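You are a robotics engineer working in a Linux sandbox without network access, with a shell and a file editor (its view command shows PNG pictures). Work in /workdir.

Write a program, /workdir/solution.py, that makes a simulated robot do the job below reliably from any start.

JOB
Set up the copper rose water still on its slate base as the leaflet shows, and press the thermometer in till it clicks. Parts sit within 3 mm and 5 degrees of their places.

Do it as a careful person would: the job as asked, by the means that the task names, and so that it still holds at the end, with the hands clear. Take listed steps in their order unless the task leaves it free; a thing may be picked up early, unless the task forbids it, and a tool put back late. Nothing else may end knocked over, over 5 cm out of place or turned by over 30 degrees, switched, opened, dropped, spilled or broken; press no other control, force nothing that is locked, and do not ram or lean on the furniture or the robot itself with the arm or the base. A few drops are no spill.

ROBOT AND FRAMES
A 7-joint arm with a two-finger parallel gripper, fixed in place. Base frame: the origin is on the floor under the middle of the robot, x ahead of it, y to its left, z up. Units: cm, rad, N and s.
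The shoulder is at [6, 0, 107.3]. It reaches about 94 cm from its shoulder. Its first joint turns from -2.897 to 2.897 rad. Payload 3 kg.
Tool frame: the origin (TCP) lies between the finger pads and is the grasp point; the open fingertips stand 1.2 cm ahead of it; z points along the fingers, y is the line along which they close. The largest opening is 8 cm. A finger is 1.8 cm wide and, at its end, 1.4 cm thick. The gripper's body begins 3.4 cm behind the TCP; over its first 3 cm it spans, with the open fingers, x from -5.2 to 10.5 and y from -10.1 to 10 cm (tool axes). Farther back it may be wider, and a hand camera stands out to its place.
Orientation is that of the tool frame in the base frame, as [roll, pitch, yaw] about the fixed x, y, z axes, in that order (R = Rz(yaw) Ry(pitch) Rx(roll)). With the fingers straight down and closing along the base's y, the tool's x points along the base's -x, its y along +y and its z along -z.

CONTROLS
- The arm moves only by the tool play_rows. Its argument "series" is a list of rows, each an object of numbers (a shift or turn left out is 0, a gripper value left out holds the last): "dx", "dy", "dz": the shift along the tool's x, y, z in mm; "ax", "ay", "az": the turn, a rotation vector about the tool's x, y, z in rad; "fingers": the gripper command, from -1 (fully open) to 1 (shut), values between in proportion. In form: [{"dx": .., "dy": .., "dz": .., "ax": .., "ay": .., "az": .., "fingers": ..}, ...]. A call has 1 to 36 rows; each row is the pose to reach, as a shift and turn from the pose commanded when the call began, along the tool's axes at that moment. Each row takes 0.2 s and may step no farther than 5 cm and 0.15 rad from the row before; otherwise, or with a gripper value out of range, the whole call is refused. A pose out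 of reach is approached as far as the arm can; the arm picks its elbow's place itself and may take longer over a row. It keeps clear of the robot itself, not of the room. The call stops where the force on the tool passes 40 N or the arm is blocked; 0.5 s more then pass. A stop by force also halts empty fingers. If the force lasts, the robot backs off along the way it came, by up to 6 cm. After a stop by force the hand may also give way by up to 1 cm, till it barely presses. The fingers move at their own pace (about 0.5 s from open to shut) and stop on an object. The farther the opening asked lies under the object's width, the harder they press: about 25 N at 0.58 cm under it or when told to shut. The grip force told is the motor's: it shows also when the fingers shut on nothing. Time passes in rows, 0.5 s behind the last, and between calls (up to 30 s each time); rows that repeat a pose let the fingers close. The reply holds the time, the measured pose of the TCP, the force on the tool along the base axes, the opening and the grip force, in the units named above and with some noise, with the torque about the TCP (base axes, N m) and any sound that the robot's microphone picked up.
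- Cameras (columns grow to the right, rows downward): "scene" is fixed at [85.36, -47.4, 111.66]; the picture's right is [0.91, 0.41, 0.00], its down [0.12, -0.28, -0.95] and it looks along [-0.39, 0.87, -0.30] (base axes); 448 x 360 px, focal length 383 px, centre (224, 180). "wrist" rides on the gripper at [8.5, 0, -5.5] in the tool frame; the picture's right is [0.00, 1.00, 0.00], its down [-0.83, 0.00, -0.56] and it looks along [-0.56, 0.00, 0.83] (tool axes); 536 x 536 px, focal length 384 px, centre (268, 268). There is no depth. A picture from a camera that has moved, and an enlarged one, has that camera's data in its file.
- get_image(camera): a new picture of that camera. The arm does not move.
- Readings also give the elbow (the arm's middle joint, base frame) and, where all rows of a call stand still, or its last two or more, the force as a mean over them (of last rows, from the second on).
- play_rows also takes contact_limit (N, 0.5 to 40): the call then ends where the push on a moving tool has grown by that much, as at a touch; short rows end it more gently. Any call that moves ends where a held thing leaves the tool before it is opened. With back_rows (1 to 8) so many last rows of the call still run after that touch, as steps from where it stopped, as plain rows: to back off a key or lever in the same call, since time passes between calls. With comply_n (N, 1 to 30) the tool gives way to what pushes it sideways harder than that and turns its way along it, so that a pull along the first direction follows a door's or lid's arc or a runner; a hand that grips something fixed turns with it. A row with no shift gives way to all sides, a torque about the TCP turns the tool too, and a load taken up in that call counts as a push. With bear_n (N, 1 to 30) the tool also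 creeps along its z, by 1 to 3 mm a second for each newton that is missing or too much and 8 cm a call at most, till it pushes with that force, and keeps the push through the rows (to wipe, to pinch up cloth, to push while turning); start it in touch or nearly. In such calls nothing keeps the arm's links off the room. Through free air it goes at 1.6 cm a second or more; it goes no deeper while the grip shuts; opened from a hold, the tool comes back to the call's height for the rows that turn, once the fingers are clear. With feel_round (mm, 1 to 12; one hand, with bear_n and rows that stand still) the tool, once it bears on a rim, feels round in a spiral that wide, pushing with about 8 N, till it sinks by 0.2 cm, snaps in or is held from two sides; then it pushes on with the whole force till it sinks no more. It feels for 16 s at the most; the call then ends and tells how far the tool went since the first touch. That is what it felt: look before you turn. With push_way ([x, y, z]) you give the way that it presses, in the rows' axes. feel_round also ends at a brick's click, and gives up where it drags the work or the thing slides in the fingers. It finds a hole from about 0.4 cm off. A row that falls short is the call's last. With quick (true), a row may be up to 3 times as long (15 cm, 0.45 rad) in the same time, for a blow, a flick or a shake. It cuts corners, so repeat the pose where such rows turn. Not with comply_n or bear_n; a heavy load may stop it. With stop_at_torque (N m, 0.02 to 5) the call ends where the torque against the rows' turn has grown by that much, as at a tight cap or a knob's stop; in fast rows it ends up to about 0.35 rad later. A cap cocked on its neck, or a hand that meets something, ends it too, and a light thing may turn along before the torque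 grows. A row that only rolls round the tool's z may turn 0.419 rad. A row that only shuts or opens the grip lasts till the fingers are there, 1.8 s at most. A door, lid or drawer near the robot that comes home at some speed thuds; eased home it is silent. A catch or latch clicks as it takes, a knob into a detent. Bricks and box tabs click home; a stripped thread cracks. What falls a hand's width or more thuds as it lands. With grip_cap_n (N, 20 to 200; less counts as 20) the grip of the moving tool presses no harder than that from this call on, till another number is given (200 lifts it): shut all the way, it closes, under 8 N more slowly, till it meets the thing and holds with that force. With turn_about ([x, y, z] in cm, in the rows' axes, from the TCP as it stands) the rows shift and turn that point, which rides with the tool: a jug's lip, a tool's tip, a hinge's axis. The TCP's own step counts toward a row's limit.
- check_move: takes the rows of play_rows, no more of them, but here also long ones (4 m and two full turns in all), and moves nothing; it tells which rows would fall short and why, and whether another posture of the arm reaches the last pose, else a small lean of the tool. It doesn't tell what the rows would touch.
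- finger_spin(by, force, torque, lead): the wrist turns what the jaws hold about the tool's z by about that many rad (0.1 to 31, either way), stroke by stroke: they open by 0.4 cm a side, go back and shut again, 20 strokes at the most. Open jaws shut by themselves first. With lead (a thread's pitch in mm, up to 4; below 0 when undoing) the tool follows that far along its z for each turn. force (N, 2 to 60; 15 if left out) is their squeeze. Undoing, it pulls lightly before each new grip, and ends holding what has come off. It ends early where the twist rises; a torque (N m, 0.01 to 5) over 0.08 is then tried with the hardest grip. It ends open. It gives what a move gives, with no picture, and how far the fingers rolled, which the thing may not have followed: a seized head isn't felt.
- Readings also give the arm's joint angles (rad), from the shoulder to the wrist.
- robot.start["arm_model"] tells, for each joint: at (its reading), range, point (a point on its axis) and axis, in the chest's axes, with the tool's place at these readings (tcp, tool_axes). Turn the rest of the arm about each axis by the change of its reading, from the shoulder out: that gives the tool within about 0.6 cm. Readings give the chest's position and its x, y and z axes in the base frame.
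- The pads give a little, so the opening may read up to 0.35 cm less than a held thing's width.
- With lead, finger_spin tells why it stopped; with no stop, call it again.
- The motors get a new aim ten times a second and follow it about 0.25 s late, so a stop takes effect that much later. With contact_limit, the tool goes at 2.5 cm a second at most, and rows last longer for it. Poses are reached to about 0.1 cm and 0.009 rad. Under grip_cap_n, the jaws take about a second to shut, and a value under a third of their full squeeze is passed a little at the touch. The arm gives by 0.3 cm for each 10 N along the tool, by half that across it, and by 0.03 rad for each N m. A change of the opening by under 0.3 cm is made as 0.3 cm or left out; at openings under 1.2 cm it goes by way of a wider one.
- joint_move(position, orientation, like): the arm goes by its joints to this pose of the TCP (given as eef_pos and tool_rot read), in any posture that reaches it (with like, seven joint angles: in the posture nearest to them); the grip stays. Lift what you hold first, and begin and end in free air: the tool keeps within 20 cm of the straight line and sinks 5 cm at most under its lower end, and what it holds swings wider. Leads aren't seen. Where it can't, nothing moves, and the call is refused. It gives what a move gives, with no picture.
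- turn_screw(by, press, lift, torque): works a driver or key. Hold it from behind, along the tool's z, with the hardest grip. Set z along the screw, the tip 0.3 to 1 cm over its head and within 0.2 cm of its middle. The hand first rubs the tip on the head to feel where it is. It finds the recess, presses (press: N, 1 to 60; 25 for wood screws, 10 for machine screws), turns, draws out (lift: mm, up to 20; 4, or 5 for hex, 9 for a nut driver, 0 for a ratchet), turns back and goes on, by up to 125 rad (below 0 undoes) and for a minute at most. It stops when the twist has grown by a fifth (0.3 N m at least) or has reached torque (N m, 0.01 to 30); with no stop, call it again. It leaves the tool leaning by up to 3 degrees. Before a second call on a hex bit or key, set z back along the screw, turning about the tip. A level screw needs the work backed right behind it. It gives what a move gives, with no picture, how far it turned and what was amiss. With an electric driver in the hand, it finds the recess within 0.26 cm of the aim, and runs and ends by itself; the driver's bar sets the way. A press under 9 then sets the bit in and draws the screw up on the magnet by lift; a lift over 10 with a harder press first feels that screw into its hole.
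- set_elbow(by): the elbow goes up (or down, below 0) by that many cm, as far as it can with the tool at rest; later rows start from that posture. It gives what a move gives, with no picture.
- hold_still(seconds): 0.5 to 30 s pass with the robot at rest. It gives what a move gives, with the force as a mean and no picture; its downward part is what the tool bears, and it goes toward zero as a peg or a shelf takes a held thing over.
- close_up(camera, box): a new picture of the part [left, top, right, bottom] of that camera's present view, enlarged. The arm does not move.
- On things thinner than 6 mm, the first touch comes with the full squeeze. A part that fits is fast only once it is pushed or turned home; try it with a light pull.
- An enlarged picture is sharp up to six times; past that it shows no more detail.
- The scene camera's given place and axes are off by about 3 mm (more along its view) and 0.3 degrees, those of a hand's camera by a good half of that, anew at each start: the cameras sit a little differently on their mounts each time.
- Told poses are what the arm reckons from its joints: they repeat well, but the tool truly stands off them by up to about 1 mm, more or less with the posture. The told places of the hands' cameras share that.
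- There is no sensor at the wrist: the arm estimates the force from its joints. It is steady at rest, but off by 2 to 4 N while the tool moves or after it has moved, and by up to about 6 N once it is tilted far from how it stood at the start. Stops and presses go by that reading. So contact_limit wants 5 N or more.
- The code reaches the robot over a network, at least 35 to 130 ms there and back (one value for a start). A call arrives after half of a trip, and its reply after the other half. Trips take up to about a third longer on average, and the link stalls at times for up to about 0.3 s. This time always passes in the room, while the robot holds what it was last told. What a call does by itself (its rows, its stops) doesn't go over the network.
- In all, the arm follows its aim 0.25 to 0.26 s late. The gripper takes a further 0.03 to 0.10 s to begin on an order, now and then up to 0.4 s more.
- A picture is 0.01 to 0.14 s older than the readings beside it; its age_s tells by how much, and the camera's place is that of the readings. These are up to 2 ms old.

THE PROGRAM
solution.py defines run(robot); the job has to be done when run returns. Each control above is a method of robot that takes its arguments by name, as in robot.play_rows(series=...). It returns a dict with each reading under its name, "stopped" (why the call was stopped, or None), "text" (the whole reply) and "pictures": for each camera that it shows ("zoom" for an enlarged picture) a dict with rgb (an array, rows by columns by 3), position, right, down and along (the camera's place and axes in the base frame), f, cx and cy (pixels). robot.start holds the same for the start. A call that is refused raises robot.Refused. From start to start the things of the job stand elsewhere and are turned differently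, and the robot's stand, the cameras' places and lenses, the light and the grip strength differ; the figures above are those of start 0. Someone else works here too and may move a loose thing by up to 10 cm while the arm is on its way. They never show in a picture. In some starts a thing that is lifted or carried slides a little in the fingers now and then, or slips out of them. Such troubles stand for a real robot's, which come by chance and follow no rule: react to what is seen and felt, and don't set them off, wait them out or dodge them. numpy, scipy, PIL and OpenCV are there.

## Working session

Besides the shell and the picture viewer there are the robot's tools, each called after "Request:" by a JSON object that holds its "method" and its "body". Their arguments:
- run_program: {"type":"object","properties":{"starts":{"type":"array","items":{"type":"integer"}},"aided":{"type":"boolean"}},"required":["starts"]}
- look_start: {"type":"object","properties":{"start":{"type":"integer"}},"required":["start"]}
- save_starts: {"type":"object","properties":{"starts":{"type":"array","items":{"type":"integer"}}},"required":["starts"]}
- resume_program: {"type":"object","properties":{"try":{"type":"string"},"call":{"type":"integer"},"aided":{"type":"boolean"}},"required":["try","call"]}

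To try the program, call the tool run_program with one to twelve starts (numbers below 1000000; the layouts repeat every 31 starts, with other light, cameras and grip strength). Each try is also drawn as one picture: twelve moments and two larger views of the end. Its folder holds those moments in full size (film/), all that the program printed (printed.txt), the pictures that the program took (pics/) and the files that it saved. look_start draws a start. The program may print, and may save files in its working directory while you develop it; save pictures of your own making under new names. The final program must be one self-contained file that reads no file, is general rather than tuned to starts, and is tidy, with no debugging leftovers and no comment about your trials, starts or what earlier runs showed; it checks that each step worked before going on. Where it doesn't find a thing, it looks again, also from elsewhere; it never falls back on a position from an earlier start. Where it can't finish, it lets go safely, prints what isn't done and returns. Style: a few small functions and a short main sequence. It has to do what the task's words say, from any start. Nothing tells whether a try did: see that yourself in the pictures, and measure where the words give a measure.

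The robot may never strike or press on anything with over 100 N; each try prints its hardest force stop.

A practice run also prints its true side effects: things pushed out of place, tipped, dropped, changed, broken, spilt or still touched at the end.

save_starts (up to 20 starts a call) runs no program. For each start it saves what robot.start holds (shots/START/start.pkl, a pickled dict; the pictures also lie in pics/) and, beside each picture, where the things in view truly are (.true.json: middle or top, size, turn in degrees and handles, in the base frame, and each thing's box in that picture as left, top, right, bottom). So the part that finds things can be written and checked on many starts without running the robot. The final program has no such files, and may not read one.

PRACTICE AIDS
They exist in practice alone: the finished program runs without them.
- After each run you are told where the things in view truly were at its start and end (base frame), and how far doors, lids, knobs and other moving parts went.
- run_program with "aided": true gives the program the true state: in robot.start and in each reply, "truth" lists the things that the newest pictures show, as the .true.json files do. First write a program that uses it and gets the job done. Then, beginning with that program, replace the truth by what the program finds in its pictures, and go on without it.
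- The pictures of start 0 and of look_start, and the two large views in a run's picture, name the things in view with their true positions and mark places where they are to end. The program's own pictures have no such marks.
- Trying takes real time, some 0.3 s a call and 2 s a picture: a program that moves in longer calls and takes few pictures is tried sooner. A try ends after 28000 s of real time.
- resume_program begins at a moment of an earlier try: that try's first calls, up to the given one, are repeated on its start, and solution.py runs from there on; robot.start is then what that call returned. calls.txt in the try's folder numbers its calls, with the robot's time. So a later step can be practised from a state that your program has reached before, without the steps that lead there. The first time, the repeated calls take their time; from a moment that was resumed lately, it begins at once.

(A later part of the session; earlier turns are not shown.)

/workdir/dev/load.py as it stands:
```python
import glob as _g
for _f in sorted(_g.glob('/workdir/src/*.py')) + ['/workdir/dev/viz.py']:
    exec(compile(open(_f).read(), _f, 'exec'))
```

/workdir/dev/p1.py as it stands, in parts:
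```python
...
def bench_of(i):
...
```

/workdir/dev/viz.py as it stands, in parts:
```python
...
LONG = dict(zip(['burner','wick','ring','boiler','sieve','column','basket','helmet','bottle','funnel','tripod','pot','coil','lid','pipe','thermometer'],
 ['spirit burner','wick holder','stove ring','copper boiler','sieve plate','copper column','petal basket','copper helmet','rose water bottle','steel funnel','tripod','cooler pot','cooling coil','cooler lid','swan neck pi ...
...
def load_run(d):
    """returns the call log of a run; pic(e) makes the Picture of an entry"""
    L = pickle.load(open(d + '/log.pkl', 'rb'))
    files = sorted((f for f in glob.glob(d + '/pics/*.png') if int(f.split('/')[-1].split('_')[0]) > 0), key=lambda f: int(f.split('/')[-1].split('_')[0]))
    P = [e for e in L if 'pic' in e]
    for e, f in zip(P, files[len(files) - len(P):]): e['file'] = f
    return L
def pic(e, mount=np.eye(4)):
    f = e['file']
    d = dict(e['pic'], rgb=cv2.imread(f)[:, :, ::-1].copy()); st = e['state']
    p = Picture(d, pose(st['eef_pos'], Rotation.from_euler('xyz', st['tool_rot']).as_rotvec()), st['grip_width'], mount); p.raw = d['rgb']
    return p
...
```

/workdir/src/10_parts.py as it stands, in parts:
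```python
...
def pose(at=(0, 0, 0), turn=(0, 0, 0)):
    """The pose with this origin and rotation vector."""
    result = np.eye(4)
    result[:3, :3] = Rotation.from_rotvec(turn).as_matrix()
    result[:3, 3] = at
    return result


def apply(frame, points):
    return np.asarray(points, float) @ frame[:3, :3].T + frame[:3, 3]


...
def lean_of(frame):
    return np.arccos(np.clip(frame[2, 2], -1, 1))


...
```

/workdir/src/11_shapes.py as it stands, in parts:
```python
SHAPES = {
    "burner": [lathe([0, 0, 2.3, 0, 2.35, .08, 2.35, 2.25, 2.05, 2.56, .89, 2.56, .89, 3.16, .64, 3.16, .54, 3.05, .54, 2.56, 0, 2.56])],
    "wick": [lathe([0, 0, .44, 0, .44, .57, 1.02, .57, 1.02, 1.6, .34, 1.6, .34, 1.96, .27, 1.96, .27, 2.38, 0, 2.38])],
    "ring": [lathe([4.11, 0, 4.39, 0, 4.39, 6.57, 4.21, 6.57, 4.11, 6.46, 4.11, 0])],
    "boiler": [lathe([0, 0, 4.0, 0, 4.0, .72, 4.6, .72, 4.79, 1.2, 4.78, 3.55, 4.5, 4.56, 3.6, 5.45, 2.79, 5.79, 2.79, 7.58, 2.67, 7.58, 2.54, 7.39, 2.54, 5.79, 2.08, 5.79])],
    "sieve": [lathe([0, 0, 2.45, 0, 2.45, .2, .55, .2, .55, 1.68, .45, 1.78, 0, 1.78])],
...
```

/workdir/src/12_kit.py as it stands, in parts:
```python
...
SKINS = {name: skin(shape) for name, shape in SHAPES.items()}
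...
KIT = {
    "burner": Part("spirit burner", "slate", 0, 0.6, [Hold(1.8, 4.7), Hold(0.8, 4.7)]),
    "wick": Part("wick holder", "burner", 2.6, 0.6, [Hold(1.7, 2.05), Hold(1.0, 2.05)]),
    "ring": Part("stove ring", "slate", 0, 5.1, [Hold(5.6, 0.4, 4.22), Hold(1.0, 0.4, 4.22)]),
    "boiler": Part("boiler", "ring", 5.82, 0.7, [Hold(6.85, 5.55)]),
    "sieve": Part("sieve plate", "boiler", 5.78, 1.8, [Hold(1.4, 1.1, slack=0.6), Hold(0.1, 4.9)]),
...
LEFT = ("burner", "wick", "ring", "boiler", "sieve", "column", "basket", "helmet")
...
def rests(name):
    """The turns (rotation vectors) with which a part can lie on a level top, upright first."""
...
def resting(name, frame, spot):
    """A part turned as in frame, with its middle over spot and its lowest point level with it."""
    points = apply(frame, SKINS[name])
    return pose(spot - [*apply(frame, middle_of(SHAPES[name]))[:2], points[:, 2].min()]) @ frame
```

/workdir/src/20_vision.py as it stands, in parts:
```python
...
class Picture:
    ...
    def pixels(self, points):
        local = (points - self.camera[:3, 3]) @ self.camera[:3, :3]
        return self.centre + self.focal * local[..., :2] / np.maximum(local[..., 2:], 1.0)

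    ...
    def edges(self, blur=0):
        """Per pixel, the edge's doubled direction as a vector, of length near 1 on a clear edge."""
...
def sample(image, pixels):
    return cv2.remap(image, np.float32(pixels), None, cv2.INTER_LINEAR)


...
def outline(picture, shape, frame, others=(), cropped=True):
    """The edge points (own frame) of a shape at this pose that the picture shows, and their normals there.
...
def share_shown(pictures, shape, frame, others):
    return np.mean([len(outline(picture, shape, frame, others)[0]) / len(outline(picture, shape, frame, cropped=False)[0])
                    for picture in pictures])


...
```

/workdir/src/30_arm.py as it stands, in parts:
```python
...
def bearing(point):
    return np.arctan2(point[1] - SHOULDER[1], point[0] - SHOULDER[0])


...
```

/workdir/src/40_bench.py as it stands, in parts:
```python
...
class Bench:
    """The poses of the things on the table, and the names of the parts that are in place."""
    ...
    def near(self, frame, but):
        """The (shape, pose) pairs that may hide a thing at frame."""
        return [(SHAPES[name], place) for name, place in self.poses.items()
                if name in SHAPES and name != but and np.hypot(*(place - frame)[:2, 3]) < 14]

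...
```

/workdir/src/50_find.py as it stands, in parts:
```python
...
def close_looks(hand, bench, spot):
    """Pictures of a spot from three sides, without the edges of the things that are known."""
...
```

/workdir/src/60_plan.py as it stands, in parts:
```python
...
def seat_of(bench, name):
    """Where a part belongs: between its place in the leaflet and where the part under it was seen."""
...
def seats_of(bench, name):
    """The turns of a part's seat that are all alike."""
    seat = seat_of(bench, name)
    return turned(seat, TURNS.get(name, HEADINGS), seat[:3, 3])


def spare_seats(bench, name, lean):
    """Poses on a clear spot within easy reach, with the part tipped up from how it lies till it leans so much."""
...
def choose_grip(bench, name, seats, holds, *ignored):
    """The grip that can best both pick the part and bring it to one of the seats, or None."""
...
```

```bash
cd /workdir && for s in 0 1 2 6 7 10; do echo == $s; grep -E -A7 "DROP|TROUBLE" runs/021_start$s/note.txt | grep -vE "grip#|lower#|^--" | cut -c1-110 | head -42; done
```

```text
== 0
 DROP from [37.5 48.4 81. ]
 TROUBLE#44 None
 HUNT#56 burner [37.5 48.4 74. ] 0.31 e[ 0.79 -0.51 -0.5 ] t0/155.6 13s
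 HUNT#62 burner [33.3 47.4 74. ] 0.56 e[ 0.02 -0.06 -0.08] t0/1.2 1s
burner #62 t159/262
 plan lean 1->0 tilt 0 hold 1.8 pick 0.1 seat 0.2 0s
 see#66 0.68 d[-0.07  0.07  0.08] e[-0.03 -0.02  0.01] t0/0.2
 DROP from [33.3 59.3 82.5]
 TROUBLE#109 None
 HUNT#122 ring [33.3 59.3 74. ] 0.61 e[ 0.07  0.06 -0.02] t0/0.2 1s
ring #124 t262/343
 plan lean 0->0 tilt 0 hold 5.6 pick 0.0 seat 0.0 1s
 see#128 0.74 d[-0.   -0.01  0.  ] e[ 0.07  0.06 -0.02] t0/0.0
 DROP from [26.7 53.3 85.2]
 TROUBLE#171 None
 HUNT#184 sieve [26.7 53.3 74. ] 0.14 e[ 1.61  0.27 -0.25] t0/140.6 1s
 HUNT#193 sieve [24.3 50.4 74. ] 0.60 e[-0.04  0.07 -0.02] t0/0.9 0s
sieve #195 t382/450
 plan lean 1->0 tilt 0 hold 1.4 pick 0.4 seat 3.0 2s
 see#200 0.66 d[-0.   -0.   -0.01] e[-0.04  0.06 -0.03] t0/0.3
 DROP from [19.8 59.5 87. ]
 TROUBLE#244 None
 HUNT#257 basket [19.9 59.5 74. ] 0.25 e[ 0.38  0.13 -0.45] t0/173.0 5s
 HUNT#264 basket [19.  57.2 74. ] 0.53 e[-0.    0.05 -0.03] t0/0.4 3s
basket #266 t508/554
 plan lean 0->0 tilt 0 hold 5.1 pick 0.0 seat 1.5 1s
 see#271 0.65 d[ 0.04 -0.03  0.04] e[0.02 0.03 0.  ] t0/0.1
 TROUBLE#278 None
 HUNT#291 basket [46.2 48.3 89.6] 0.12 e[ 9.94 -6.79 15.98] t0/177.1 63s
 HUNT#299 basket [40. 52. 74.] 0.22 e[ 7.35 -0.42 -0.  ] t0/78.7 49s
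 HUNT#306 basket [37.2 51.3 74. ] 0.51 e[ 0.06  0.07 -0.08] t0/0.3 3s
basket #308 t636/734
 plan lean 0->0 tilt 0 hold 5.1 pick 0.2 seat 1.4 1s
 see#312 0.63 d[-0.02  0.02  0.08] e[ 0.04  0.07 -0.01] t0/0.2
 TROUBLE#437 None
 HUNT#449 lid [75.   8.8 74. ] 0.03 e[-5.79 -6.3  -0.02] t0/0.8 1s
 HUNT#455 lid [79.  15.4 74. ] 0.66 e[ 0.02 -0.04 -0.03] t0/1.4 2s
lid #459 t900/962
 plan lean 1->0 tilt 0 hold 2.0 pick 0.0 seat 0.0 1s
 see#463 0.72 d[-0.04 -0.02  0.04] e[ 0.   -0.06  0.02] t0/0.1
== 1
 DROP from [31.7 39.2 83.3]
 TROUBLE#59 None
 HUNT#71 wick [35.6 44.8 78.4] 0.12 e[ 7.38 18.04  7.75] t136/112.6 5s
 HUNT#79 wick [31.7 39.2 74. ] 0.31 e[-0.24  8.7   0.28] t136/89.2 4s
 HUNT#87 wick [35.2 33.8 74. ] 0.32 e[ 3.3   5.07 -0.64] t136/96.8 5s
 HUNT#94 wick [26.  31.  76.4] 0.27 e[-3.09  3.27  2.12] t136/81.5 4s
 HUNT#101 wick [31.9 29.7 74. ] 0.29 e[-2.27  2.57 -0.04] t136/89.8 4s
wick #103 t230/329
 plan lean 97->0 none 1s
 TROUBLE#105 None
 HUNT#117 wick [34.7 34.6 74. ] 0.29 e[2.68 5.58 0.52] t136/89.7 5s
 HUNT#123 wick [34.1 34.9 74. ] 0.33 e[ 3.26  5.1  -0.45] t136/94.3 1s
 HUNT#130 wick [37. 32. 74.] 0.31 e[ 4.17  4.21 -0.46] t136/96.8 4s
 HUNT#137 wick [32.  29.5 74. ] 0.29 e[-2.23  2.53  0.03] t136/90.0 4s
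 HUNT#144 wick [26.  31.  76.4] 0.28 e[-3.19  3.24  2.16] t136/84.0 6s
 HUNT#153 wick [35.6 44.8 78.4] 0.13 e[ 2.2  15.5   7.62] t136/124.4 3s
wick #156 t348/435
 TROUBLE#158 None
 HUNT#173 wick [34.7 34.6 74. ] 0.32 e[3.09 5.27 0.25] t136/91.4 6s
 HUNT#182 wick [34.5 34.5 74. ] 0.29 e[1.86 6.62 0.07] t136/90.5 6s
 HUNT#189 wick [31.9 29.7 74. ] 0.29 e[ 0.05 -0.05  0.03] t136/138.6 8s
 HUNT#196 wick [26.  31.  76.4] 0.28 e[-3.08  3.12  2.71] t136/83.9 9s
 HUNT#202 wick [35.6 44.8 78.4] 0.15 e[ 6.89 18.47  6.92] t136/109.5 10s
wick #204 t459/540
 plan lean 91->0 none 2s
 TROUBLE#208 None
 HUNT#220 wick [34.5 34.8 74. ] 0.31 e[2.74 5.58 0.47] t136/88.9 4s
 HUNT#226 wick [33.6 35.4 74. ] 0.33 e[ 2.2   6.24 -0.67] t136/94.9 1s
 HUNT#232 wick [36.3 32.4 74. ] 0.29 e[ 2.98  5.4  -0.25] t136/98.6 13s
 HUNT#239 wick [32.  29.5 74. ] 0.28 e[ 0.07 -0.02  0.03] t136/136.8 9s
 HUNT#246 wick [26.  31.  76.4] 0.27 e[-3.3   3.39  2.19] t136/83.7 12s
 HUNT#255 wick [35.6 44.8 78.4] 0.14 e[ 6.88 18.53  6.71] t136/104.1 8s
wick #258 t583/666
 TROUBLE#261 None
 HUNT#277 wick [33.6 35.8 74. ] 0.33 e[ 2.81  5.65 -0.07] t136/90.7 3s
 HUNT#286 wick [35.6 33.4 74. ] 0.32 e[ 4.08  4.37 -0.81] t136/96.8 13s
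 HUNT#293 wick [31.9 29.7 74. ] 0.28 e[ 0.06 -0.04 -0.02] t136/138.2 4s
 HUNT#300 wick [26.  31.  76.4] 0.31 e[-3.21  2.81  1.89] t136/95.4 6s
 HUNT#307 wick [35.6 44.8 78.4] 0.11 e[ 2.02 15.56  7.39] t136/124.2 8s
 HUNT#316 wick [19.3 50.7 74. ] 0.16 e[-13.27  20.85  -0.16] t136/86.7 5s
wick #318 t708/780
 TROUBLE#320 None
== 2
 DROP from [ 26.6 -49.7  80.3]
 TROUBLE#186 None
 HUNT#198 bottle [ 30.2 -50.   75.8] 0.08 e[ 7.88 -5.17  3.36] t90/0.6 37s
 HUNT#204 bottle [ 26.6 -49.7  74. ] 0.14 e[ 6.55 -1.09  0.26] t90/84.4 51s
 HUNT#210 bottle [ 20.8 -46.2  74. ] 0.45 e[-0.03  0.05 -0.05] t90/90.2 4s
bottle #212 t456/596
 plan lean 90->0 none 2s
 plan lean 90->0 none 2s
 plan lean 90->0 none 4s
 TROUBLE#531 the bottle could not be fitted
== 6
 DROP from [49.6 29.1 88.2]
 TROUBLE#224 None
 HUNT#236 tripod [49.6 29.1 74. ] 0.10 e[-9.23 10.47  0.03] t85/78.1 38s
 HUNT#242 tripod [43.  37.4 75.8] 0.07 e[-16.76  17.06   4.43] t85/0.6 40s
 HUNT#249 tripod [56.6 26.2 74. ] 0.16 e[-0.8   1.59  0.28] t85/83.7 43s
 HUNT#255 tripod [59.1 20.6 74. ] 0.56 e[0.23 0.41 0.09] t85/84.9 15s
tripod #260 t550/708
 plan lean 85->0 tilt 40 hold 11.4 pick 1.8 seat 1.0 0s
 see#265 0.67 d[-0.05 -0.01  0.04] e[0.17 0.39 0.15] t85/84.6
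 DROP from [54.6 33.6 88.7]
 TROUBLE#292 None
 HUNT#305 pot [43.  37.4 87.2] 0.14 e[-31.11   1.29  13.36] t90/77.5 99s
 HUNT#311 pot [54.6 33.6 74. ] 0.08 e[-18.19  -6.46   0.2 ] t90/81.7 103s
 HUNT#317 pot [70.5 37.4 74. ] 0.46 e[ 0.01  0.11 -0.07] t90/89.9 2s
pot #321 t735/1020
 HUNT#333 thermometer [67.7 26.8 74. ] 0.27 e[ 0.07  0.98 -1.04] t90/54.0 1s
 HUNT#339 thermometer [67.4 22.2 74. ] 0.39 e[-0.01  0.07 -0.05] t90/90.0 1s
 HUNT#345 thermometer [48.6 12.  75.9] 0.32 e[-17.92  -9.92   1.47] t90/86.8 5s
 TROUBLE#345 None
 HUNT#357 pot [69.3 37.5 74. ] 0.49 e[ 0.01  0.1  -0.06] t90/89.8 2s
pot #362 t831/1085
 plan lean 90->0 none 1s
 plan lean 90->0 none 2s
 plan lean 90->0 none 2s
 plan lean 90->20 none 2s
 plan lean 90->90 none 2s
 TROUBLE#364 None
 HUNT#376 pot [69.3 37.5 74. ] 0.49 e[ 0.01  0.12 -0.08] t90/89.8 2s
pot #381 t873/1116
 plan lean 90->0 none 1s
 plan lean 90->0 none 2s
 plan lean 90->0 none 2s
 plan lean 90->20 none 2s
 plan lean 90->90 none 2s
 TROUBLE#383 None
 HUNT#395 pot [69.3 37.5 74. ] 0.49 e[ 0.02  0.11 -0.08] t90/89.9 2s
pot #400 t915/1146
 plan lean 90->0 none 1s
 plan lean 90->0 none 2s
 plan lean 90->0 none 2s
 plan lean 90->20 none 2s
 plan lean 90->90 none 2s
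== 7
 DROP from [54.1 20.2 88. ]
 TROUBLE#118 None
 HUNT#132 sieve [54.1 20.2 74. ] 0.16 e[ 4.21 -2.26 -0.32] t0/138.4 9s
 HUNT#139 sieve [52.3 25.4 74. ] 0.60 e[ 0.05 -0.01  0.01] t0/0.9 0s
sieve #141 t277/365
 plan lean 1->0 tilt 20 hold 1.4 pick 1.1 seat 2.4 1s
 see#146 0.76 d[ 0.07 -0.05 -0.  ] e[ 0.14 -0.06  0.01] t0/0.1
 DROP from [60.4 12.1 91.5]
 TROUBLE#210 None
 HUNT#223 helmet [56.9  1.4 93.4] 0.09 e[ -3.93 -13.68  19.92] t0/74.4 43s
 HUNT#230 helmet [60.4 12.1 74. ] 0.63 e[ 0.08 -0.11 -0.09] t0/0.5 2s
helmet #232 t462/551
 plan lean 1->0 tilt 0 hold 5.7 pick 0.3 seat 0.0 1s
 see#236 0.73 d[-0.01  0.06  0.06] e[ 0.09 -0.08 -0.03] t0/0.2
 DROP from [ 50.2 -30.5  85.3]
 TROUBLE#262 None
 HUNT#274 bottle [ 50.2 -30.5  74. ] 0.12 e[-1.83  0.9   1.82] t90/175.2 62s
 HUNT#280 bottle [ 53.5 -32.1  74. ] 0.43 e[-0.03 -0.04 -0.04] t90/90.2 7s
 HUNT#286 bottle [ 53.  -36.1  74. ] 0.44 e[-0.03 -0.04 -0.04] t90/90.5 8s
 HUNT#292 bottle [ 57.3 -30.6  74. ] 0.46 e[-0.05 -0.02  0.03] t90/91.1 3s
bottle #295 t614/726
 plan lean 91->0 none 1s
 plan lean 91->0 none 1s
 TROUBLE#297 None
 HUNT#310 bottle [ 54.6 -33.1  74. ] 0.43 e[-0.01 -0.04 -0.04] t90/90.0 5s
 HUNT#317 bottle [ 53.2 -31.8  74. ] 0.44 e[-0.02 -0.01 -0.  ] t90/90.2 3s
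bottle #320 t667/770
 plan lean 90->0 none 1s
 plan lean 90->0 none 1s
 plan lean 90->0 none 1s
 plan lean 90->90 none 3s
 TROUBLE#322 None
 HUNT#335 bottle [ 54.6 -33.1  74. ] 0.43 e[-0.02 -0.04 -0.01] t90/90.1 5s
 HUNT#342 bottle [ 53.2 -32.1  74. ] 0.45 e[-0.02 -0.04 -0.04] t90/90.4 4s
bottle #345 t720/815
 plan lean 90->0 none 2s
 plan lean 90->0 none 2s
 plan lean 90->0 none 5s
 plan lean 90->90 none 4s
 TROUBLE#347 None
 HUNT#359 bottle [ 54.6 -33.1  74. ] 0.44 e[-0.03 -0.05 -0.01] t90/90.4 7s
bottle #362 t756/854
== 10
 DROP from [35.2 42.9 83.3]
 TROUBLE#62 None
 HUNT#74 wick [39.1 48.4 78.4] 0.11 e[10.49 13.57  7.09] t16/113.3 4s
 HUNT#80 wick [35.2 42.9 74. ] 0.33 e[ 1.92  5.45 -0.7 ] t16/86.4 4s
 HUNT#86 wick [37.3 38.8 74. ] 0.31 e[ 3.37  4.05 -0.86] t16/82.9 5s
 HUNT#95 wick [31.3 37.3 74. ] 0.47 e[ 0.01  0.05 -0.22] t16/6.5 1s
wick #98 t212/309
 plan lean 6->0 none 1s
 plan lean 6->0 none 1s
 TROUBLE#100 None
 HUNT#112 wick [31.9 37.8 74. ] 0.48 e[-0.    0.07 -0.18] t16/9.8 1s
wick #114 t245/338
 plan lean 10->0 none 1s
 plan lean 10->0 none 1s
 plan lean 10->0 none 2s
 plan lean 10->90 none 2s
 TROUBLE#116 None
 HUNT#128 wick [31.9 37.9 74. ] 0.47 e[ 0.    0.06 -0.12] t16/8.5 1s
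wick #130 t277/365
 plan lean 8->0 none 1s
 plan lean 8->0 none 1s
 plan lean 8->0 none 2s
 plan lean 8->90 none 2s
 TROUBLE#132 None
 HUNT#144 wick [31.9 37.9 74. ] 0.46 e[-0.02  0.03 -0.22] t16/7.3 1s
wick #146 t309/394
 plan lean 7->0 none 1s
 plan lean 7->0 none 1s
 plan lean 7->0 none 2s
 plan lean 7->90 none 2s
 TROUBLE#148 None
 HUNT#160 wick [31.9 37.8 74. ] 0.40 e[ 0.03  0.05 -0.35] t16/172.4 1s
 HUNT#166 wick [31.3 37.7 74. ] 0.50 e[ 0.01  0.05 -0.16] t16/8.2 1s
wick #168 t355/437
 plan lean 8->0 none 1s
 plan lean 8->0 none 1s
 plan lean 8->0 none 2s
 plan lean 8->90 none 2s
 TROUBLE#170 None
 HUNT#182 wick [31.9 37.8 74. ] 0.43 e[ 0.    0.07 -0.17] t16/6.5 2s
 HUNT#189 wick [31.3 37.7 74. ] 0.46 e[ 0.01  0.06 -0.19] t16/8.1 2s
wick #191 t402/477
```

```bash
cd /workdir && grep -A60 "^bottle #212" runs/021_start2/note.txt | cut -c1-130; cat dev/top.py | head -30
```

```text
bottle #212 t456/596
 plan lean 90->0 none 2s
 plan lean 90->0 none 2s
 plan lean 90->0 none 4s
 plan lean 90->90 tilt 80 hold 4.0 pick 7.4 seat 0.0 2s
 see#216 0.67 d[-0.02  0.07  0.04] e[-0.04  0.14 -0.  ] t90/90.0
 grip#222 w3.54 d[-0.03  0.04  0.02][-0.01  0.    0.01] e[ 0.01  0.16 -0.03] t90/89.8
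 grip#224 w3.54 d[-0.    0.03 -0.01][ 0.01  0.   -0.  ] e[-0.12  0.08 -0.04] t90/90.1
 lower#226 h0.12 
 HUNT#239 bottle [62.7 -0.8 74. ] 0.47 e[-0.14  0.06 -0.04] t90/90.0 8s
bottle #239 t511/655
 plan lean 90->0 none 2s
 plan lean 90->0 none 2s
 plan lean 90->0 none 4s
 plan lean 90->90 tilt 70 hold 1.5 pick 0.2 seat 0.2 1s
 see#243 0.63 d[-0.03  0.03  0.06] e[-0.16  0.08  0.02] t90/90.0
 grip#249 w3.57 d[0.02 0.06 0.04][-0.01  0.01 -0.  ] e[-0.15  0.05 -0.06] t90/89.7
 grip#251 w3.57 d[0.   0.   0.01][ 0.01  0.   -0.01] e[-0.09  0.05 -0.04] t90/90.2
 lower#253 h0.11 
 HUNT#265 bottle [62.7 -0.7 74. ] 0.50 e[-0.06  0.02 -0.01] t90/90.3 6s
bottle #265 t562/703
 plan lean 90->0 none 3s
 plan lean 90->0 none 2s
 plan lean 90->0 none 6s
 plan lean 90->90 tilt 70 hold 1.5 pick 0.2 seat 0.2 1s
 see#269 0.63 d[-0.01  0.02 -0.  ] e[-0.07  0.04  0.  ] t90/90.0
 grip#275 w3.57 d[0.03 0.04 0.04][-0.01  0.01  0.01] e[-0.11  0.05 -0.02] t90/89.3
 grip#277 w3.57 d[ 0.01  0.03 -0.02][ 0.   -0.01 -0.01] e[-0.16  0.05 -0.01] t91/90.3
 lower#279 h0.10 
 HUNT#291 bottle [62.7 -0.8 74. ] 0.48 e[-0.07  0.1  -0.04] t90/89.8 3s
bottle #291 t612/750
 plan lean 90->0 none 2s
 plan lean 90->0 none 1s
 plan lean 90->0 none 4s
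 plan lean 90->90 tilt 70 hold 1.5 pick 0.2 seat 0.2 1s
 see#295 0.63 d[0.   0.02 0.04] e[-0.06  0.1  -0.01] t90/90.0
 grip#301 w3.57 d[0.   0.04 0.01][0.   0.01 0.  ] e[-0.13  0.08 -0.03] t90/89.3
 grip#303 w3.57 d[ 0.03  0.02 -0.  ][ 0.01  0.   -0.  ] e[-0.13  0.07 -0.04] t90/89.7
 lower#305 h0.14 touch
 HUNT#318 bottle [62.6 -0.8 74. ] 0.48 e[-0.1   0.03 -0.02] t90/90.4 2s
bottle #318 t663/793
 plan lean 90->0 none 1s
 plan lean 90->0 none 1s
 plan lean 90->0 none 2s
 plan lean 90->90 tilt 70 hold 1.5 pick 0.2 seat 0.2 1s
 see#322 0.64 d[-0.03  0.   -0.  ] e[-0.12  0.03 -0.  ] t90/90.0
 grip#328 w3.57 d[0.02 0.05 0.02][-0.01  0.   -0.  ] e[-0.08  0.04 -0.04] t90/89.8
 grip#330 w3.57 d[0.04 0.03 0.  ][ 0.  0. -0.] e[-0.13  0.06  0.01] t90/90.2
 lower#332 h0.10 
 HUNT#345 bottle [62.7 -0.7 74. ] 0.48 e[-0.15  0.04 -0.01] t90/90.0 8s
bottle #345 t713/836
 plan lean 90->0 none 2s
 plan lean 90->0 none 1s
 plan lean 90->0 none 3s
 plan lean 90->90 tilt 70 hold 1.5 pick 0.2 seat 0.2 1s
 see#349 0.63 d[-0.03  0.03  0.02] e[-0.17  0.04 -0.  ] t90/90.1
 grip#355 w3.57 d[ 0.01  0.07 -0.04][0.   0.   0.01] e[-0.12  0.1  -0.05] t90/90.1
 grip#357 w3.57 d[0.01 0.   0.06][-0.    0.   -0.01] e[-0.12  0.12  0.01] t90/89.8
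 lower#359 h0.06 touch
 HUNT#372 bottle [62.6 -0.8 74. ] 0.49 e[-0.12  0.03 -0.04] t90/89.9 5s
bottle #372 t764/881
exec(open('/workdir/dev/load.py').read())
def start(i):
    S=pickle.load(open(f'shots/{i}/start.pkl','rb')); t={}
    for c in ('scene','wrist'):
        for x in json.load(open(f'shots/{i}/pics/000_{c}.true.json'))['things']: t[x['name']]=x
    return S,t
if __name__=='__main__':
    ims=[]
    for i in range(0,31):
        S,t=start(i); T=true_pose(t['swan neck pipe']); T[2,3]=74
        c=apply(T,[0,10.5,0]); P=np.array([x['centre'] for x in t.values()]); b=np.degrees([bearing(p) for p in P])
        print(i,'slate r %.0f bearing %.0f yaw %.0f parts bearing %.0f..%.0f'%(np.hypot(*(c-SHOULDER)[:2]),np.degrees(bearing(c)),np.degrees(yaw_of(T)),b.min(),b.max()),'eef',S['eef_pos'],'cam',apply(inv(T),S['pictures']['scene']['position']).round(), S['pictures']['scene']['rgb'].shape, round(S['pictures']['scene']['f']))
        ims.append(S['pictures']['scene']['rgb'])
    montage(ims[:16],4); print('ok')
```

```bash
cd /workdir && cat > dev/p2.py <<'E'
exec(open('/workdir/dev/p1.py').read().split("\nif __name__=='__main__':\n  for")[0])
def upto(i, name):
    b = bench_of(i)
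    for n in KIT:
        if n == name: return b
        b.poses[n] = seat_of(b, n); b.done.append(n)
if __name__ == '__main__':
  for name in list(KIT)[int(sys.argv[1])::2]:
    b = upto(7, name); spot = np.array([50., 32, 74]) if name not in LEFT else np.array([50., -30, 74]); t0 = time.time()
    for n in list(b.poses):
        if n in KIT and n not in b.done and n != name: del b.poses[n]
    for tilt in rests(name)[1:]:
        line = ''
        for k in range(8):
            F = pose(turn=tilt); F = pose(turn=(0, 0, bearing(spot) + np.pi + k * np.pi / 4 - np.arctan2(F[1, 2], F[0, 2]))) @ F
            b.poses[name] = resting(name, F, spot)
            if choose_grip(b, name, seats_of(b, name), KIT[name].holds[:1]): line += 'D'
            elif choose_grip(b, name, spare_seats(b, name, 0), KIT[name].holds): line += 'U'
            elif choose_grip(b, name, spare_seats(b, name, np.pi / 2), KIT[name].holds): line += 'l'
            else: line += '-'
        print(name, np.degrees(tilt).round(), line, '%.0fs' % (time.time() - t0), flush=True)
E
(OMP_NUM_THREADS=1 python3 dev/p2.py 0 > /tmp/a0 2>&1 &  OMP_NUM_THREADS=1 python3 dev/p2.py 1 > /tmp/a1 2>&1; wait); cat /tmp/a0 /tmp/a1
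```

```text
Still running in the background as job /tmp/bash_jobs.1000/1cc024e84d3b (pid 6501).
```

```bash
cd /workdir; cat /tmp/a0 /tmp/a1; ps aux | grep p2.py | head -3
```

```text
burner [ 0. 90.  0.] lllDDDDl 16s
burner [  0. 152.   0.] llllllll 46s
burner [  0. 180.   0.] --lll--- 114s
ring [ 0. 90.  0.] -DDD-DDD 14s
ring [  0. 180.   0.] -lllllll 90s
sieve [  0. 142.   0.] llllllll 21s
sieve [  0. 180.   0.] --lll--- 66s
basket [ 0. 90.  0.] lDDDDDDD 13s
basket [  0. 129.   0.] llllllll 78s
basket [  0. 180.   0.] --lllll- 223s
bottle [ 0. 89.  0.] lDDDDDDl 13s
bottle [ 0. 90.  0.] lDDDDDDl 25s
bottle [  0. 116.   0.] llllllll 77s
bottle [  0. 180.   0.] --lllll- 164s
tripod [83.  0.  0.] --DDDDDD 13s
tripod [180.   0.   0.] -------- 99s
coil [ 0. 58.  0.] DDDDDDDD 1s
coil [ 0. 90.  0.] lDDDDDDD 9s
coil [  0. 112.   0.] llDDUDDl 35s
pipe [90.  0.  0.] llDDDDDl 13s
pipe [-90.   0.   0.] llDDDDDl 26s
wick [ 0. 45.  0.] DDDDDDDD 3s
wick [ 0. 90.  0.] lllDDDDl 15s
wick [  0. 134.   0.] llllllll 36s
wick [  0. 180.   0.] -------- 73s
boiler [ 0. 91.  0.] lDDDDDDD 3s
boiler [  0. 120.   0.] --lDDDl- 14s
boiler [  0. 180.   0.] -------- 35s
column [ 0. 68.  0.] DDDDDDDD 2s
column [ 0. 90.  0.] lDDDDDDD 6s
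column [  0. 180.   0.] --lllll- 40s
helmet [ 0. 60.  0.] DDDDDDDD 2s
helmet [  0. 127.   0.] llllllll 62s
helmet [  0. 180.   0.] -llllll- 166s
funnel [ 0. 62.  0.] DDDDDDDD 2s
funnel [ 0. 90.  0.] lDDDDDDD 10s
funnel [  0. 180.   0.] -------- 79s
pot [ 0. 90.  0.] --DD-DD- 44s
pot [  0. 180.   0.] -------- 171s
lid [  0. 152.   0.] -------- 90s
lid [  0. 180.   0.] -------- 185s
thermometer [ 0. 51.  0.] DDDDDDDD 1s
thermometer [ 0. 90.  0.] lDDDDDDD 11s
thermometer [  0. 180.   0.] -------- 119s
agent     6528  0.0  0.0   4320  2672 ?        S    01:20   0:00 grep p2.py
```

```bash
cd /workdir; cat dev/f4.py; cat dev/viz.py; cat dev/ed.py; cat dev/mkdrop.py
```

```text
"""f4.py run[:n,n] ... : repeats the hunts of a run offline"""
exec(open('/workdir/dev/load.py').read())
import sys
def centre(name, F):
    P = SKINS[name]; return apply(F, (P.min(0) + P.max(0)) / 2 * [0, 0, 1])
ims=[]
def crop(p,im,c):
    u=(p.pixels(c)*3).astype(int).clip(0,1600); return np.pad(im,((300,300),(300,300),(0,0)))[u[1]:u[1]+600,u[0]:u[0]+600]
for a in sys.argv[1:]:
    r,_,ns=a.partition(':'); ns=[int(n) for n in ns.split(',') if n]
    L=load_run('runs/%s_start%s'%tuple(r.split('_')))
    for e in L:
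        if 'hunts' in e and (not ns or e['n'] in ns):
            h=e['hunts'][0]; name=h['name']; b=Bench(); b.poses=dict(h['poses'])
            P=[pic(x,h['mount']) for x in L[:e['n']] if x['name']=='get_image'][-3:] if 0 else [pic(x,h['mount']) for x in [x for x in L[:e['n']] if x['name']=='get_image'][-3:]]
            it=iter(P); look_at=lambda *a: next(it); t=time.time()
            P=close_looks(None,b,h['spot']); F,s=find_tumbled(P,b,name,h['spot'])
            x=[x for q in L[:e['n']] if q['truth'] for x in q['truth'] if x['name']==LONG[name]][-1]
            print(r,e['n'],name,h['spot'].round(1),'old %.2f new %.2f'%(h['score'],s),'' if F is None else '%s t%d/%.0f'%((centre(name,F)-x['centre']).round(2),x['tilt'],np.degrees(lean_of(F))),'%.0fs'%(time.time()-t),flush=True)
            if F is not None: ims+=[crop(p,draw(p,[(SHAPES[name],F,(0,255,255),b.near(F,name))],up=3),centre(name,F)) for p in P]
montage(ims[:12],3)
import pickle, time, glob, json
np.set_printoptions(precision=3, suppress=True, linewidth=200)
LONG = dict(zip(['burner','wick','ring','boiler','sieve','column','basket','helmet','bottle','funnel','tripod','pot','coil','lid','pipe','thermometer'],
 ['spirit burner','wick holder','stove ring','copper boiler','sieve plate','copper column','petal basket','copper helmet','rose water bottle','steel funnel','tripod','cooler pot','cooling coil','cooler lid','swan neck pipe','dial thermometer']))
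def true_pose(x):
    c = np.array([*x['centre'][:2], x['foot_top_z'][0]]); a = np.radians(x['yaw'])
    F = pose(c, (0, 0, a))
    if x['name'] == 'tripod': F = F @ pose((0, -0.47, 0))
    return F
CAMF = np.eye(4); CAMF[:3] = np.column_stack([[0,1,0],[-0.8266,0,-0.5628],[-0.5628,0,0.8266],[8.5,0,-5.5]])
def mkpic(d, opening=8.0, mount=np.eye(4), far=False):
    p = Picture(d, np.eye(4), opening, mount); p.tool = p.told @ inv(CAMF) if not far else pose((0,0,-500)); p.raw = d['rgb']; return p
def draw(pic, items, size=None, up=1):
    im = np.ascontiguousarray(getattr(pic, 'raw', pic.rgb.astype(np.uint8))).copy()
    if up != 1: im = cv2.resize(im, None, fx=up, fy=up, interpolation=cv2.INTER_CUBIC)
    for it in items:
        shape, F = it[:2]; col = it[2] if len(it) > 2 else (0, 255, 255)
        P, N = outline(pic, shape, F, it[3] if len(it) > 3 else ())
        for u in (pic.pixels(apply(F, P)) + .5) * up - .5:
            cv2.circle(im, (int(u[0]*16), int(u[1]*16)), 16, col, -1, cv2.LINE_AA, 4)
    return im if size is None else cv2.resize(im, size, interpolation=cv2.INTER_AREA)
def montage(ims, nc, name='pics/m.png'):
    h, w = ims[0].shape[:2]; ims = [cv2.resize(i, (w, h)) for i in ims] + [np.zeros_like(ims[0])] * (-len(ims) % nc)
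    cv2.imwrite(name, np.vstack([np.hstack(ims[i:i+nc]) for i in range(0, len(ims), nc)])[:, :, ::-1])
def load_run(d):
    """returns the call log of a run; pic(e) makes the Picture of an entry"""
    L = pickle.load(open(d + '/log.pkl', 'rb'))
    files = sorted((f for f in glob.glob(d + '/pics/*.png') if int(f.split('/')[-1].split('_')[0]) > 0), key=lambda f: int(f.split('/')[-1].split('_')[0]))
    P = [e for e in L if 'pic' in e]
    for e, f in zip(P, files[len(files) - len(P):]): e['file'] = f
    return L
def pic(e, mount=np.eye(4)):
    f = e['file']
    d = dict(e['pic'], rgb=cv2.imread(f)[:, :, ::-1].copy()); st = e['state']
    p = Picture(d, pose(st['eef_pos'], Rotation.from_euler('xyz', st['tool_rot']).as_rotvec()), st['grip_width'], mount); p.raw = d['rgb']
    return p
def truth_of(e): 
    t = {x['name']: x for x in e['truth']}
    return {n: true_pose(t[l]) for n, l in LONG.items() if l in t}
"""tiny edit helper: sub(file, old, new), between(file, a, b, new)"""
import glob
def path(k): return glob.glob('/workdir/src/%s*' % k)[0] if '/' not in k else '/workdir/' + k
def sub(k, old, new, n=1):
    s = open(path(k)).read(); assert s.count(old) >= 1, (k, old); assert n != 1 or s.count(old) == 1, (k, old, s.count(old))
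    open(path(k), 'w').write(s.replace(old, new))
def cut(k, a, b, new):
    s = open(path(k)).read(); i = s.index(a); j = s.index(b, i + 1) if b else len(s)
    open(path(k), 'w').write(s[:i] + new + s[j:])
"""mkdrop.py start:part,part ... -> dev/_drop.py, which lets these parts fall once in mid-carry (to practise recovery)"""
import sys, pickle
D = {}
for a in sys.argv[1:]:
    s, p = a.split(':'); S = pickle.load(open('/workdir/shots/%d/start.pkl' % (int(s) % 31), 'rb'))
    D[tuple(S['eef_pos'])] = p.split(',')
open('/workdir/dev/_drop.py', 'w').write('DROPS = %r\n' % D + '''
@wrap
def w_carry(f, hand, bench, seats, depth):
    k = min(DROPS, key=lambda k: np.abs(np.subtract(k, hand.robot.start['eef_pos'])).max())
    if np.abs(np.subtract(k, hand.robot.start['eef_pos'])).max() > 0.3 or hand.held not in DROPS[k]: return f(hand, bench, seats, depth)
    DROPS[k].remove(hand.held)
    seat = best_seat(hand.held, seats, hand.grip, bench.gauge(hand.held))[1]
    balls = np.vstack([hand_balls(hand.opening), np.insert(apply(hand.grip.part, SKINS[hand.held][::13]), 3, 0.3, 1)])
    way = route(hand.aim, raised(seat, depth + 2.5) @ inv(hand.grip.part), balls, bench.gauge(hand.held))
    n = max(int(len(way) * np.random.uniform(.25, .75)), 2)
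    steps = inv(hand.aim) @ np.array(way[:n][:36])
    rows = [dict(zip(("dx", "dy", "dz", "ax", "ay", "az"), map(float, [*(10 * s[:3, 3]), *turn_of(s)]))) for s in steps]
    rows[-1]['fingers'] = rows[-2]['fingers'] = -1.0
    hand.note(hand.robot.play_rows(series=rows)); hand.note(hand.robot.play_rows(series=[dict(fingers=1.0)] * 8))
    say(' DROP from', (hand.tool @ hand.grip.part)[:3, 3].round(1))
    raise Trouble('dropped on purpose')
''')
print(D)
```

```bash
cd /workdir && cat > dev/f5.py <<'E'
exec(open('/workdir/dev/load.py').read())
import sys
from scipy.linalg import eigh
def centre(name, F):
    P = SKINS[name]; return apply(F, (P.min(0) + P.max(0)) / 2 * [0, 0, 1])
def weakest(pictures, shape, frame, others):
    A, B = np.zeros((3, 3)), 1e-6 * np.eye(3)
    for p in pictures:
        pts, nr = outline(p, shape, frame, others)
        if not len(pts): continue
        f = sample(p.edges(), p.pixels(apply(frame, pts))[None])[0]; nx, ny = nr.T
        a = f[:, 0] * (nx * nx - ny * ny) + f[:, 1] * 2 * nx * ny
        c = nr @ p.camera[:3, :2].T
        A += (c.T * a) @ c; B += c.T @ c
    return eigh(A, B)[0][0]
rows = []; seen = set()
for d in sorted(glob.glob('runs/021*') + glob.glob('runs/018*')):
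    L = load_run(d); cnt = {}
    for e in L:
        for h in e.get('hunts', []):
            name, F = h['name'], h['fit']
            if F is None or h['score'] < 0.2: continue
            key = (d, name, tuple((centre(name, F) / 2).round()), round(lean_of(F), 0))
            if key in seen: continue
            seen.add(key)
            b = Bench(); b.poses = dict(h['poses'])
            P = [pic(x, h['mount']) for x in [x for x in L[:e['n']] if x['name'] == 'get_image'][-3:]]
            it = iter(P); look_at = lambda *a: next(it); P = close_looks(None, b, h['spot'])
            x = [x for q in L[:e['n']] if q['truth'] for x in q['truth'] if x['name'] == LONG[name]][-1]
            err = np.linalg.norm(centre(name, F) - x['centre']); ok = err < 0.6 and abs(np.degrees(lean_of(F)) - x['tilt']) < 12
            o = b.near(pose(h['spot']), name)
            rows.append((ok, name, d[5:], e['n'], h['score'], weakest(P, SHAPES[name], F, o), share_shown(P, SHAPES[name], F, o), err, x['tilt']))
for r in sorted(rows): print('%s %-11s %-11s %4d score %.2f weakest %.2f shown %.2f err %.1f t%d' % r)
E
python3 dev/f5.py
```

```text
False basket      018_start25  191 score 0.23 weakest 0.01 shown 1.00 err 1.1 t0
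False basket      018_start25  211 score 0.44 weakest 0.00 shown 0.76 err 36.3 t0
False basket      018_start25  236 score 0.40 weakest -0.00 shown 0.14 err 33.7 t0
False basket      018_start25  242 score 0.23 weakest -0.15 shown 0.61 err 44.3 t0
False basket      018_start25  248 score 0.27 weakest -0.19 shown 0.68 err 47.8 t0
False basket      018_start25  299 score 0.22 weakest 0.01 shown 1.00 err 6.7 t0
False basket      018_start25  348 score 0.27 weakest -0.10 shown 0.41 err 32.3 t0
False basket      018_start25  369 score 0.25 weakest -0.11 shown 0.94 err 41.0 t0
False basket      021_start0   257 score 0.25 weakest 0.14 shown 1.00 err 0.6 t0
False basket      021_start0   299 score 0.22 weakest -0.03 shown 0.77 err 7.4 t0
False burner      018_start26  140 score 0.47 weakest 0.40 shown 1.00 err 0.6 t0
False burner      018_start26  282 score 0.45 weakest 0.41 shown 1.00 err 0.5 t0
False burner      021_start0    56 score 0.31 weakest 0.21 shown 1.00 err 1.1 t0
False coil        018_start26  188 score 0.20 weakest 0.06 shown 0.98 err 6.3 t90
False coil        018_start26  332 score 0.21 weakest 0.05 shown 0.97 err 6.1 t90
False thermometer 021_start6   333 score 0.27 weakest 0.29 shown 1.00 err 1.4 t90
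False thermometer 021_start6   345 score 0.32 weakest -0.08 shown 0.82 err 20.5 t90
False wick        021_start1    79 score 0.31 weakest -0.21 shown 1.00 err 8.7 t136
False wick        021_start1    87 score 0.32 weakest -0.14 shown 0.94 err 6.1 t136
False wick        021_start1    94 score 0.27 weakest -0.14 shown 1.00 err 5.0 t136
False wick        021_start1   101 score 0.29 weakest -0.12 shown 1.00 err 3.4 t136
False wick        021_start1   117 score 0.29 weakest -0.20 shown 0.96 err 6.2 t136
False wick        021_start1   130 score 0.31 weakest -0.23 shown 0.95 err 5.9 t136
False wick        021_start1   137 score 0.29 weakest -0.10 shown 1.00 err 3.4 t136
False wick        021_start1   173 score 0.32 weakest -0.17 shown 0.96 err 6.1 t136
False wick        021_start1   226 score 0.33 weakest -0.16 shown 0.94 err 6.6 t136
False wick        021_start1   300 score 0.31 weakest -0.14 shown 1.00 err 4.7 t136
False wick        021_start1   356 score 0.26 weakest -0.12 shown 1.00 err 5.3 t136
False wick        021_start10   80 score 0.33 weakest -0.13 shown 1.00 err 5.8 t16
False wick        021_start10   86 score 0.31 weakest -0.24 shown 1.00 err 5.3 t16
False wick        021_start10  160 score 0.40 weakest 0.36 shown 1.00 err 0.4 t16
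True basket      018_start25  178 score 0.38 weakest 0.33 shown 1.00 err 0.0 t0
True basket      021_start0   264 score 0.53 weakest 0.49 shown 1.00 err 0.1 t0
True basket      021_start0   306 score 0.51 weakest 0.45 shown 1.00 err 0.1 t0
True basket      021_start25  156 score 0.38 weakest 0.34 shown 1.00 err 0.0 t0
True boiler      018_start3   110 score 0.65 weakest 0.61 shown 1.00 err 0.2 t0
True bottle      021_start2   210 score 0.45 weakest 0.45 shown 1.00 err 0.1 t90
True bottle      021_start2   239 score 0.47 weakest 0.45 shown 1.00 err 0.2 t90
True bottle      021_start7   280 score 0.43 weakest 0.43 shown 0.86 err 0.1 t90
True burner      018_start26  569 score 0.53 weakest 0.47 shown 1.00 err 0.1 t0
True burner      018_start8    53 score 0.56 weakest 0.51 shown 1.00 err 0.1 t0
True burner      021_start0    62 score 0.56 weakest 0.53 shown 1.00 err 0.1 t0
True coil        018_start26   38 score 0.32 weakest 0.27 shown 1.00 err 0.2 t90
True coil        021_start26   38 score 0.42 weakest 0.33 shown 1.00 err 0.1 t90
True column      021_start26  156 score 0.62 weakest 0.60 shown 1.00 err 0.1 t0
True funnel      018_start29   37 score 0.57 weakest 0.51 shown 1.00 err 0.1 t61
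True funnel      018_start5    43 score 0.59 weakest 0.54 shown 1.00 err 0.0 t61
True helmet      021_start7   230 score 0.63 weakest 0.59 shown 1.00 err 0.2 t0
True lid         021_start0   455 score 0.66 weakest 0.63 shown 1.00 err 0.1 t0
True pot         021_start6   317 score 0.46 weakest 0.40 shown 1.00 err 0.1 t90
True ring        018_start25   90 score 0.60 weakest 0.57 shown 1.00 err 0.1 t0
True ring        021_start0   122 score 0.61 weakest 0.59 shown 1.00 err 0.1 t0
True sieve       021_start0   193 score 0.60 weakest 0.58 shown 1.00 err 0.1 t0
True sieve       021_start7   139 score 0.60 weakest 0.57 shown 1.00 err 0.1 t0
True thermometer 021_start6   339 score 0.39 weakest 0.23 shown 1.00 err 0.1 t90
True tripod      021_start26  268 score 0.58 weakest 0.51 shown 1.00 err 0.5 t83
True tripod      021_start6   255 score 0.56 weakest 0.48 shown 1.00 err 0.5 t85
True wick        021_start1   189 score 0.29 weakest 0.16 shown 1.00 err 0.1 t136
True wick        021_start1   293 score 0.28 weakest 0.16 shown 1.00 err 0.1 t136
True wick        021_start10   95 score 0.47 weakest 0.42 shown 1.00 err 0.2 t16
```

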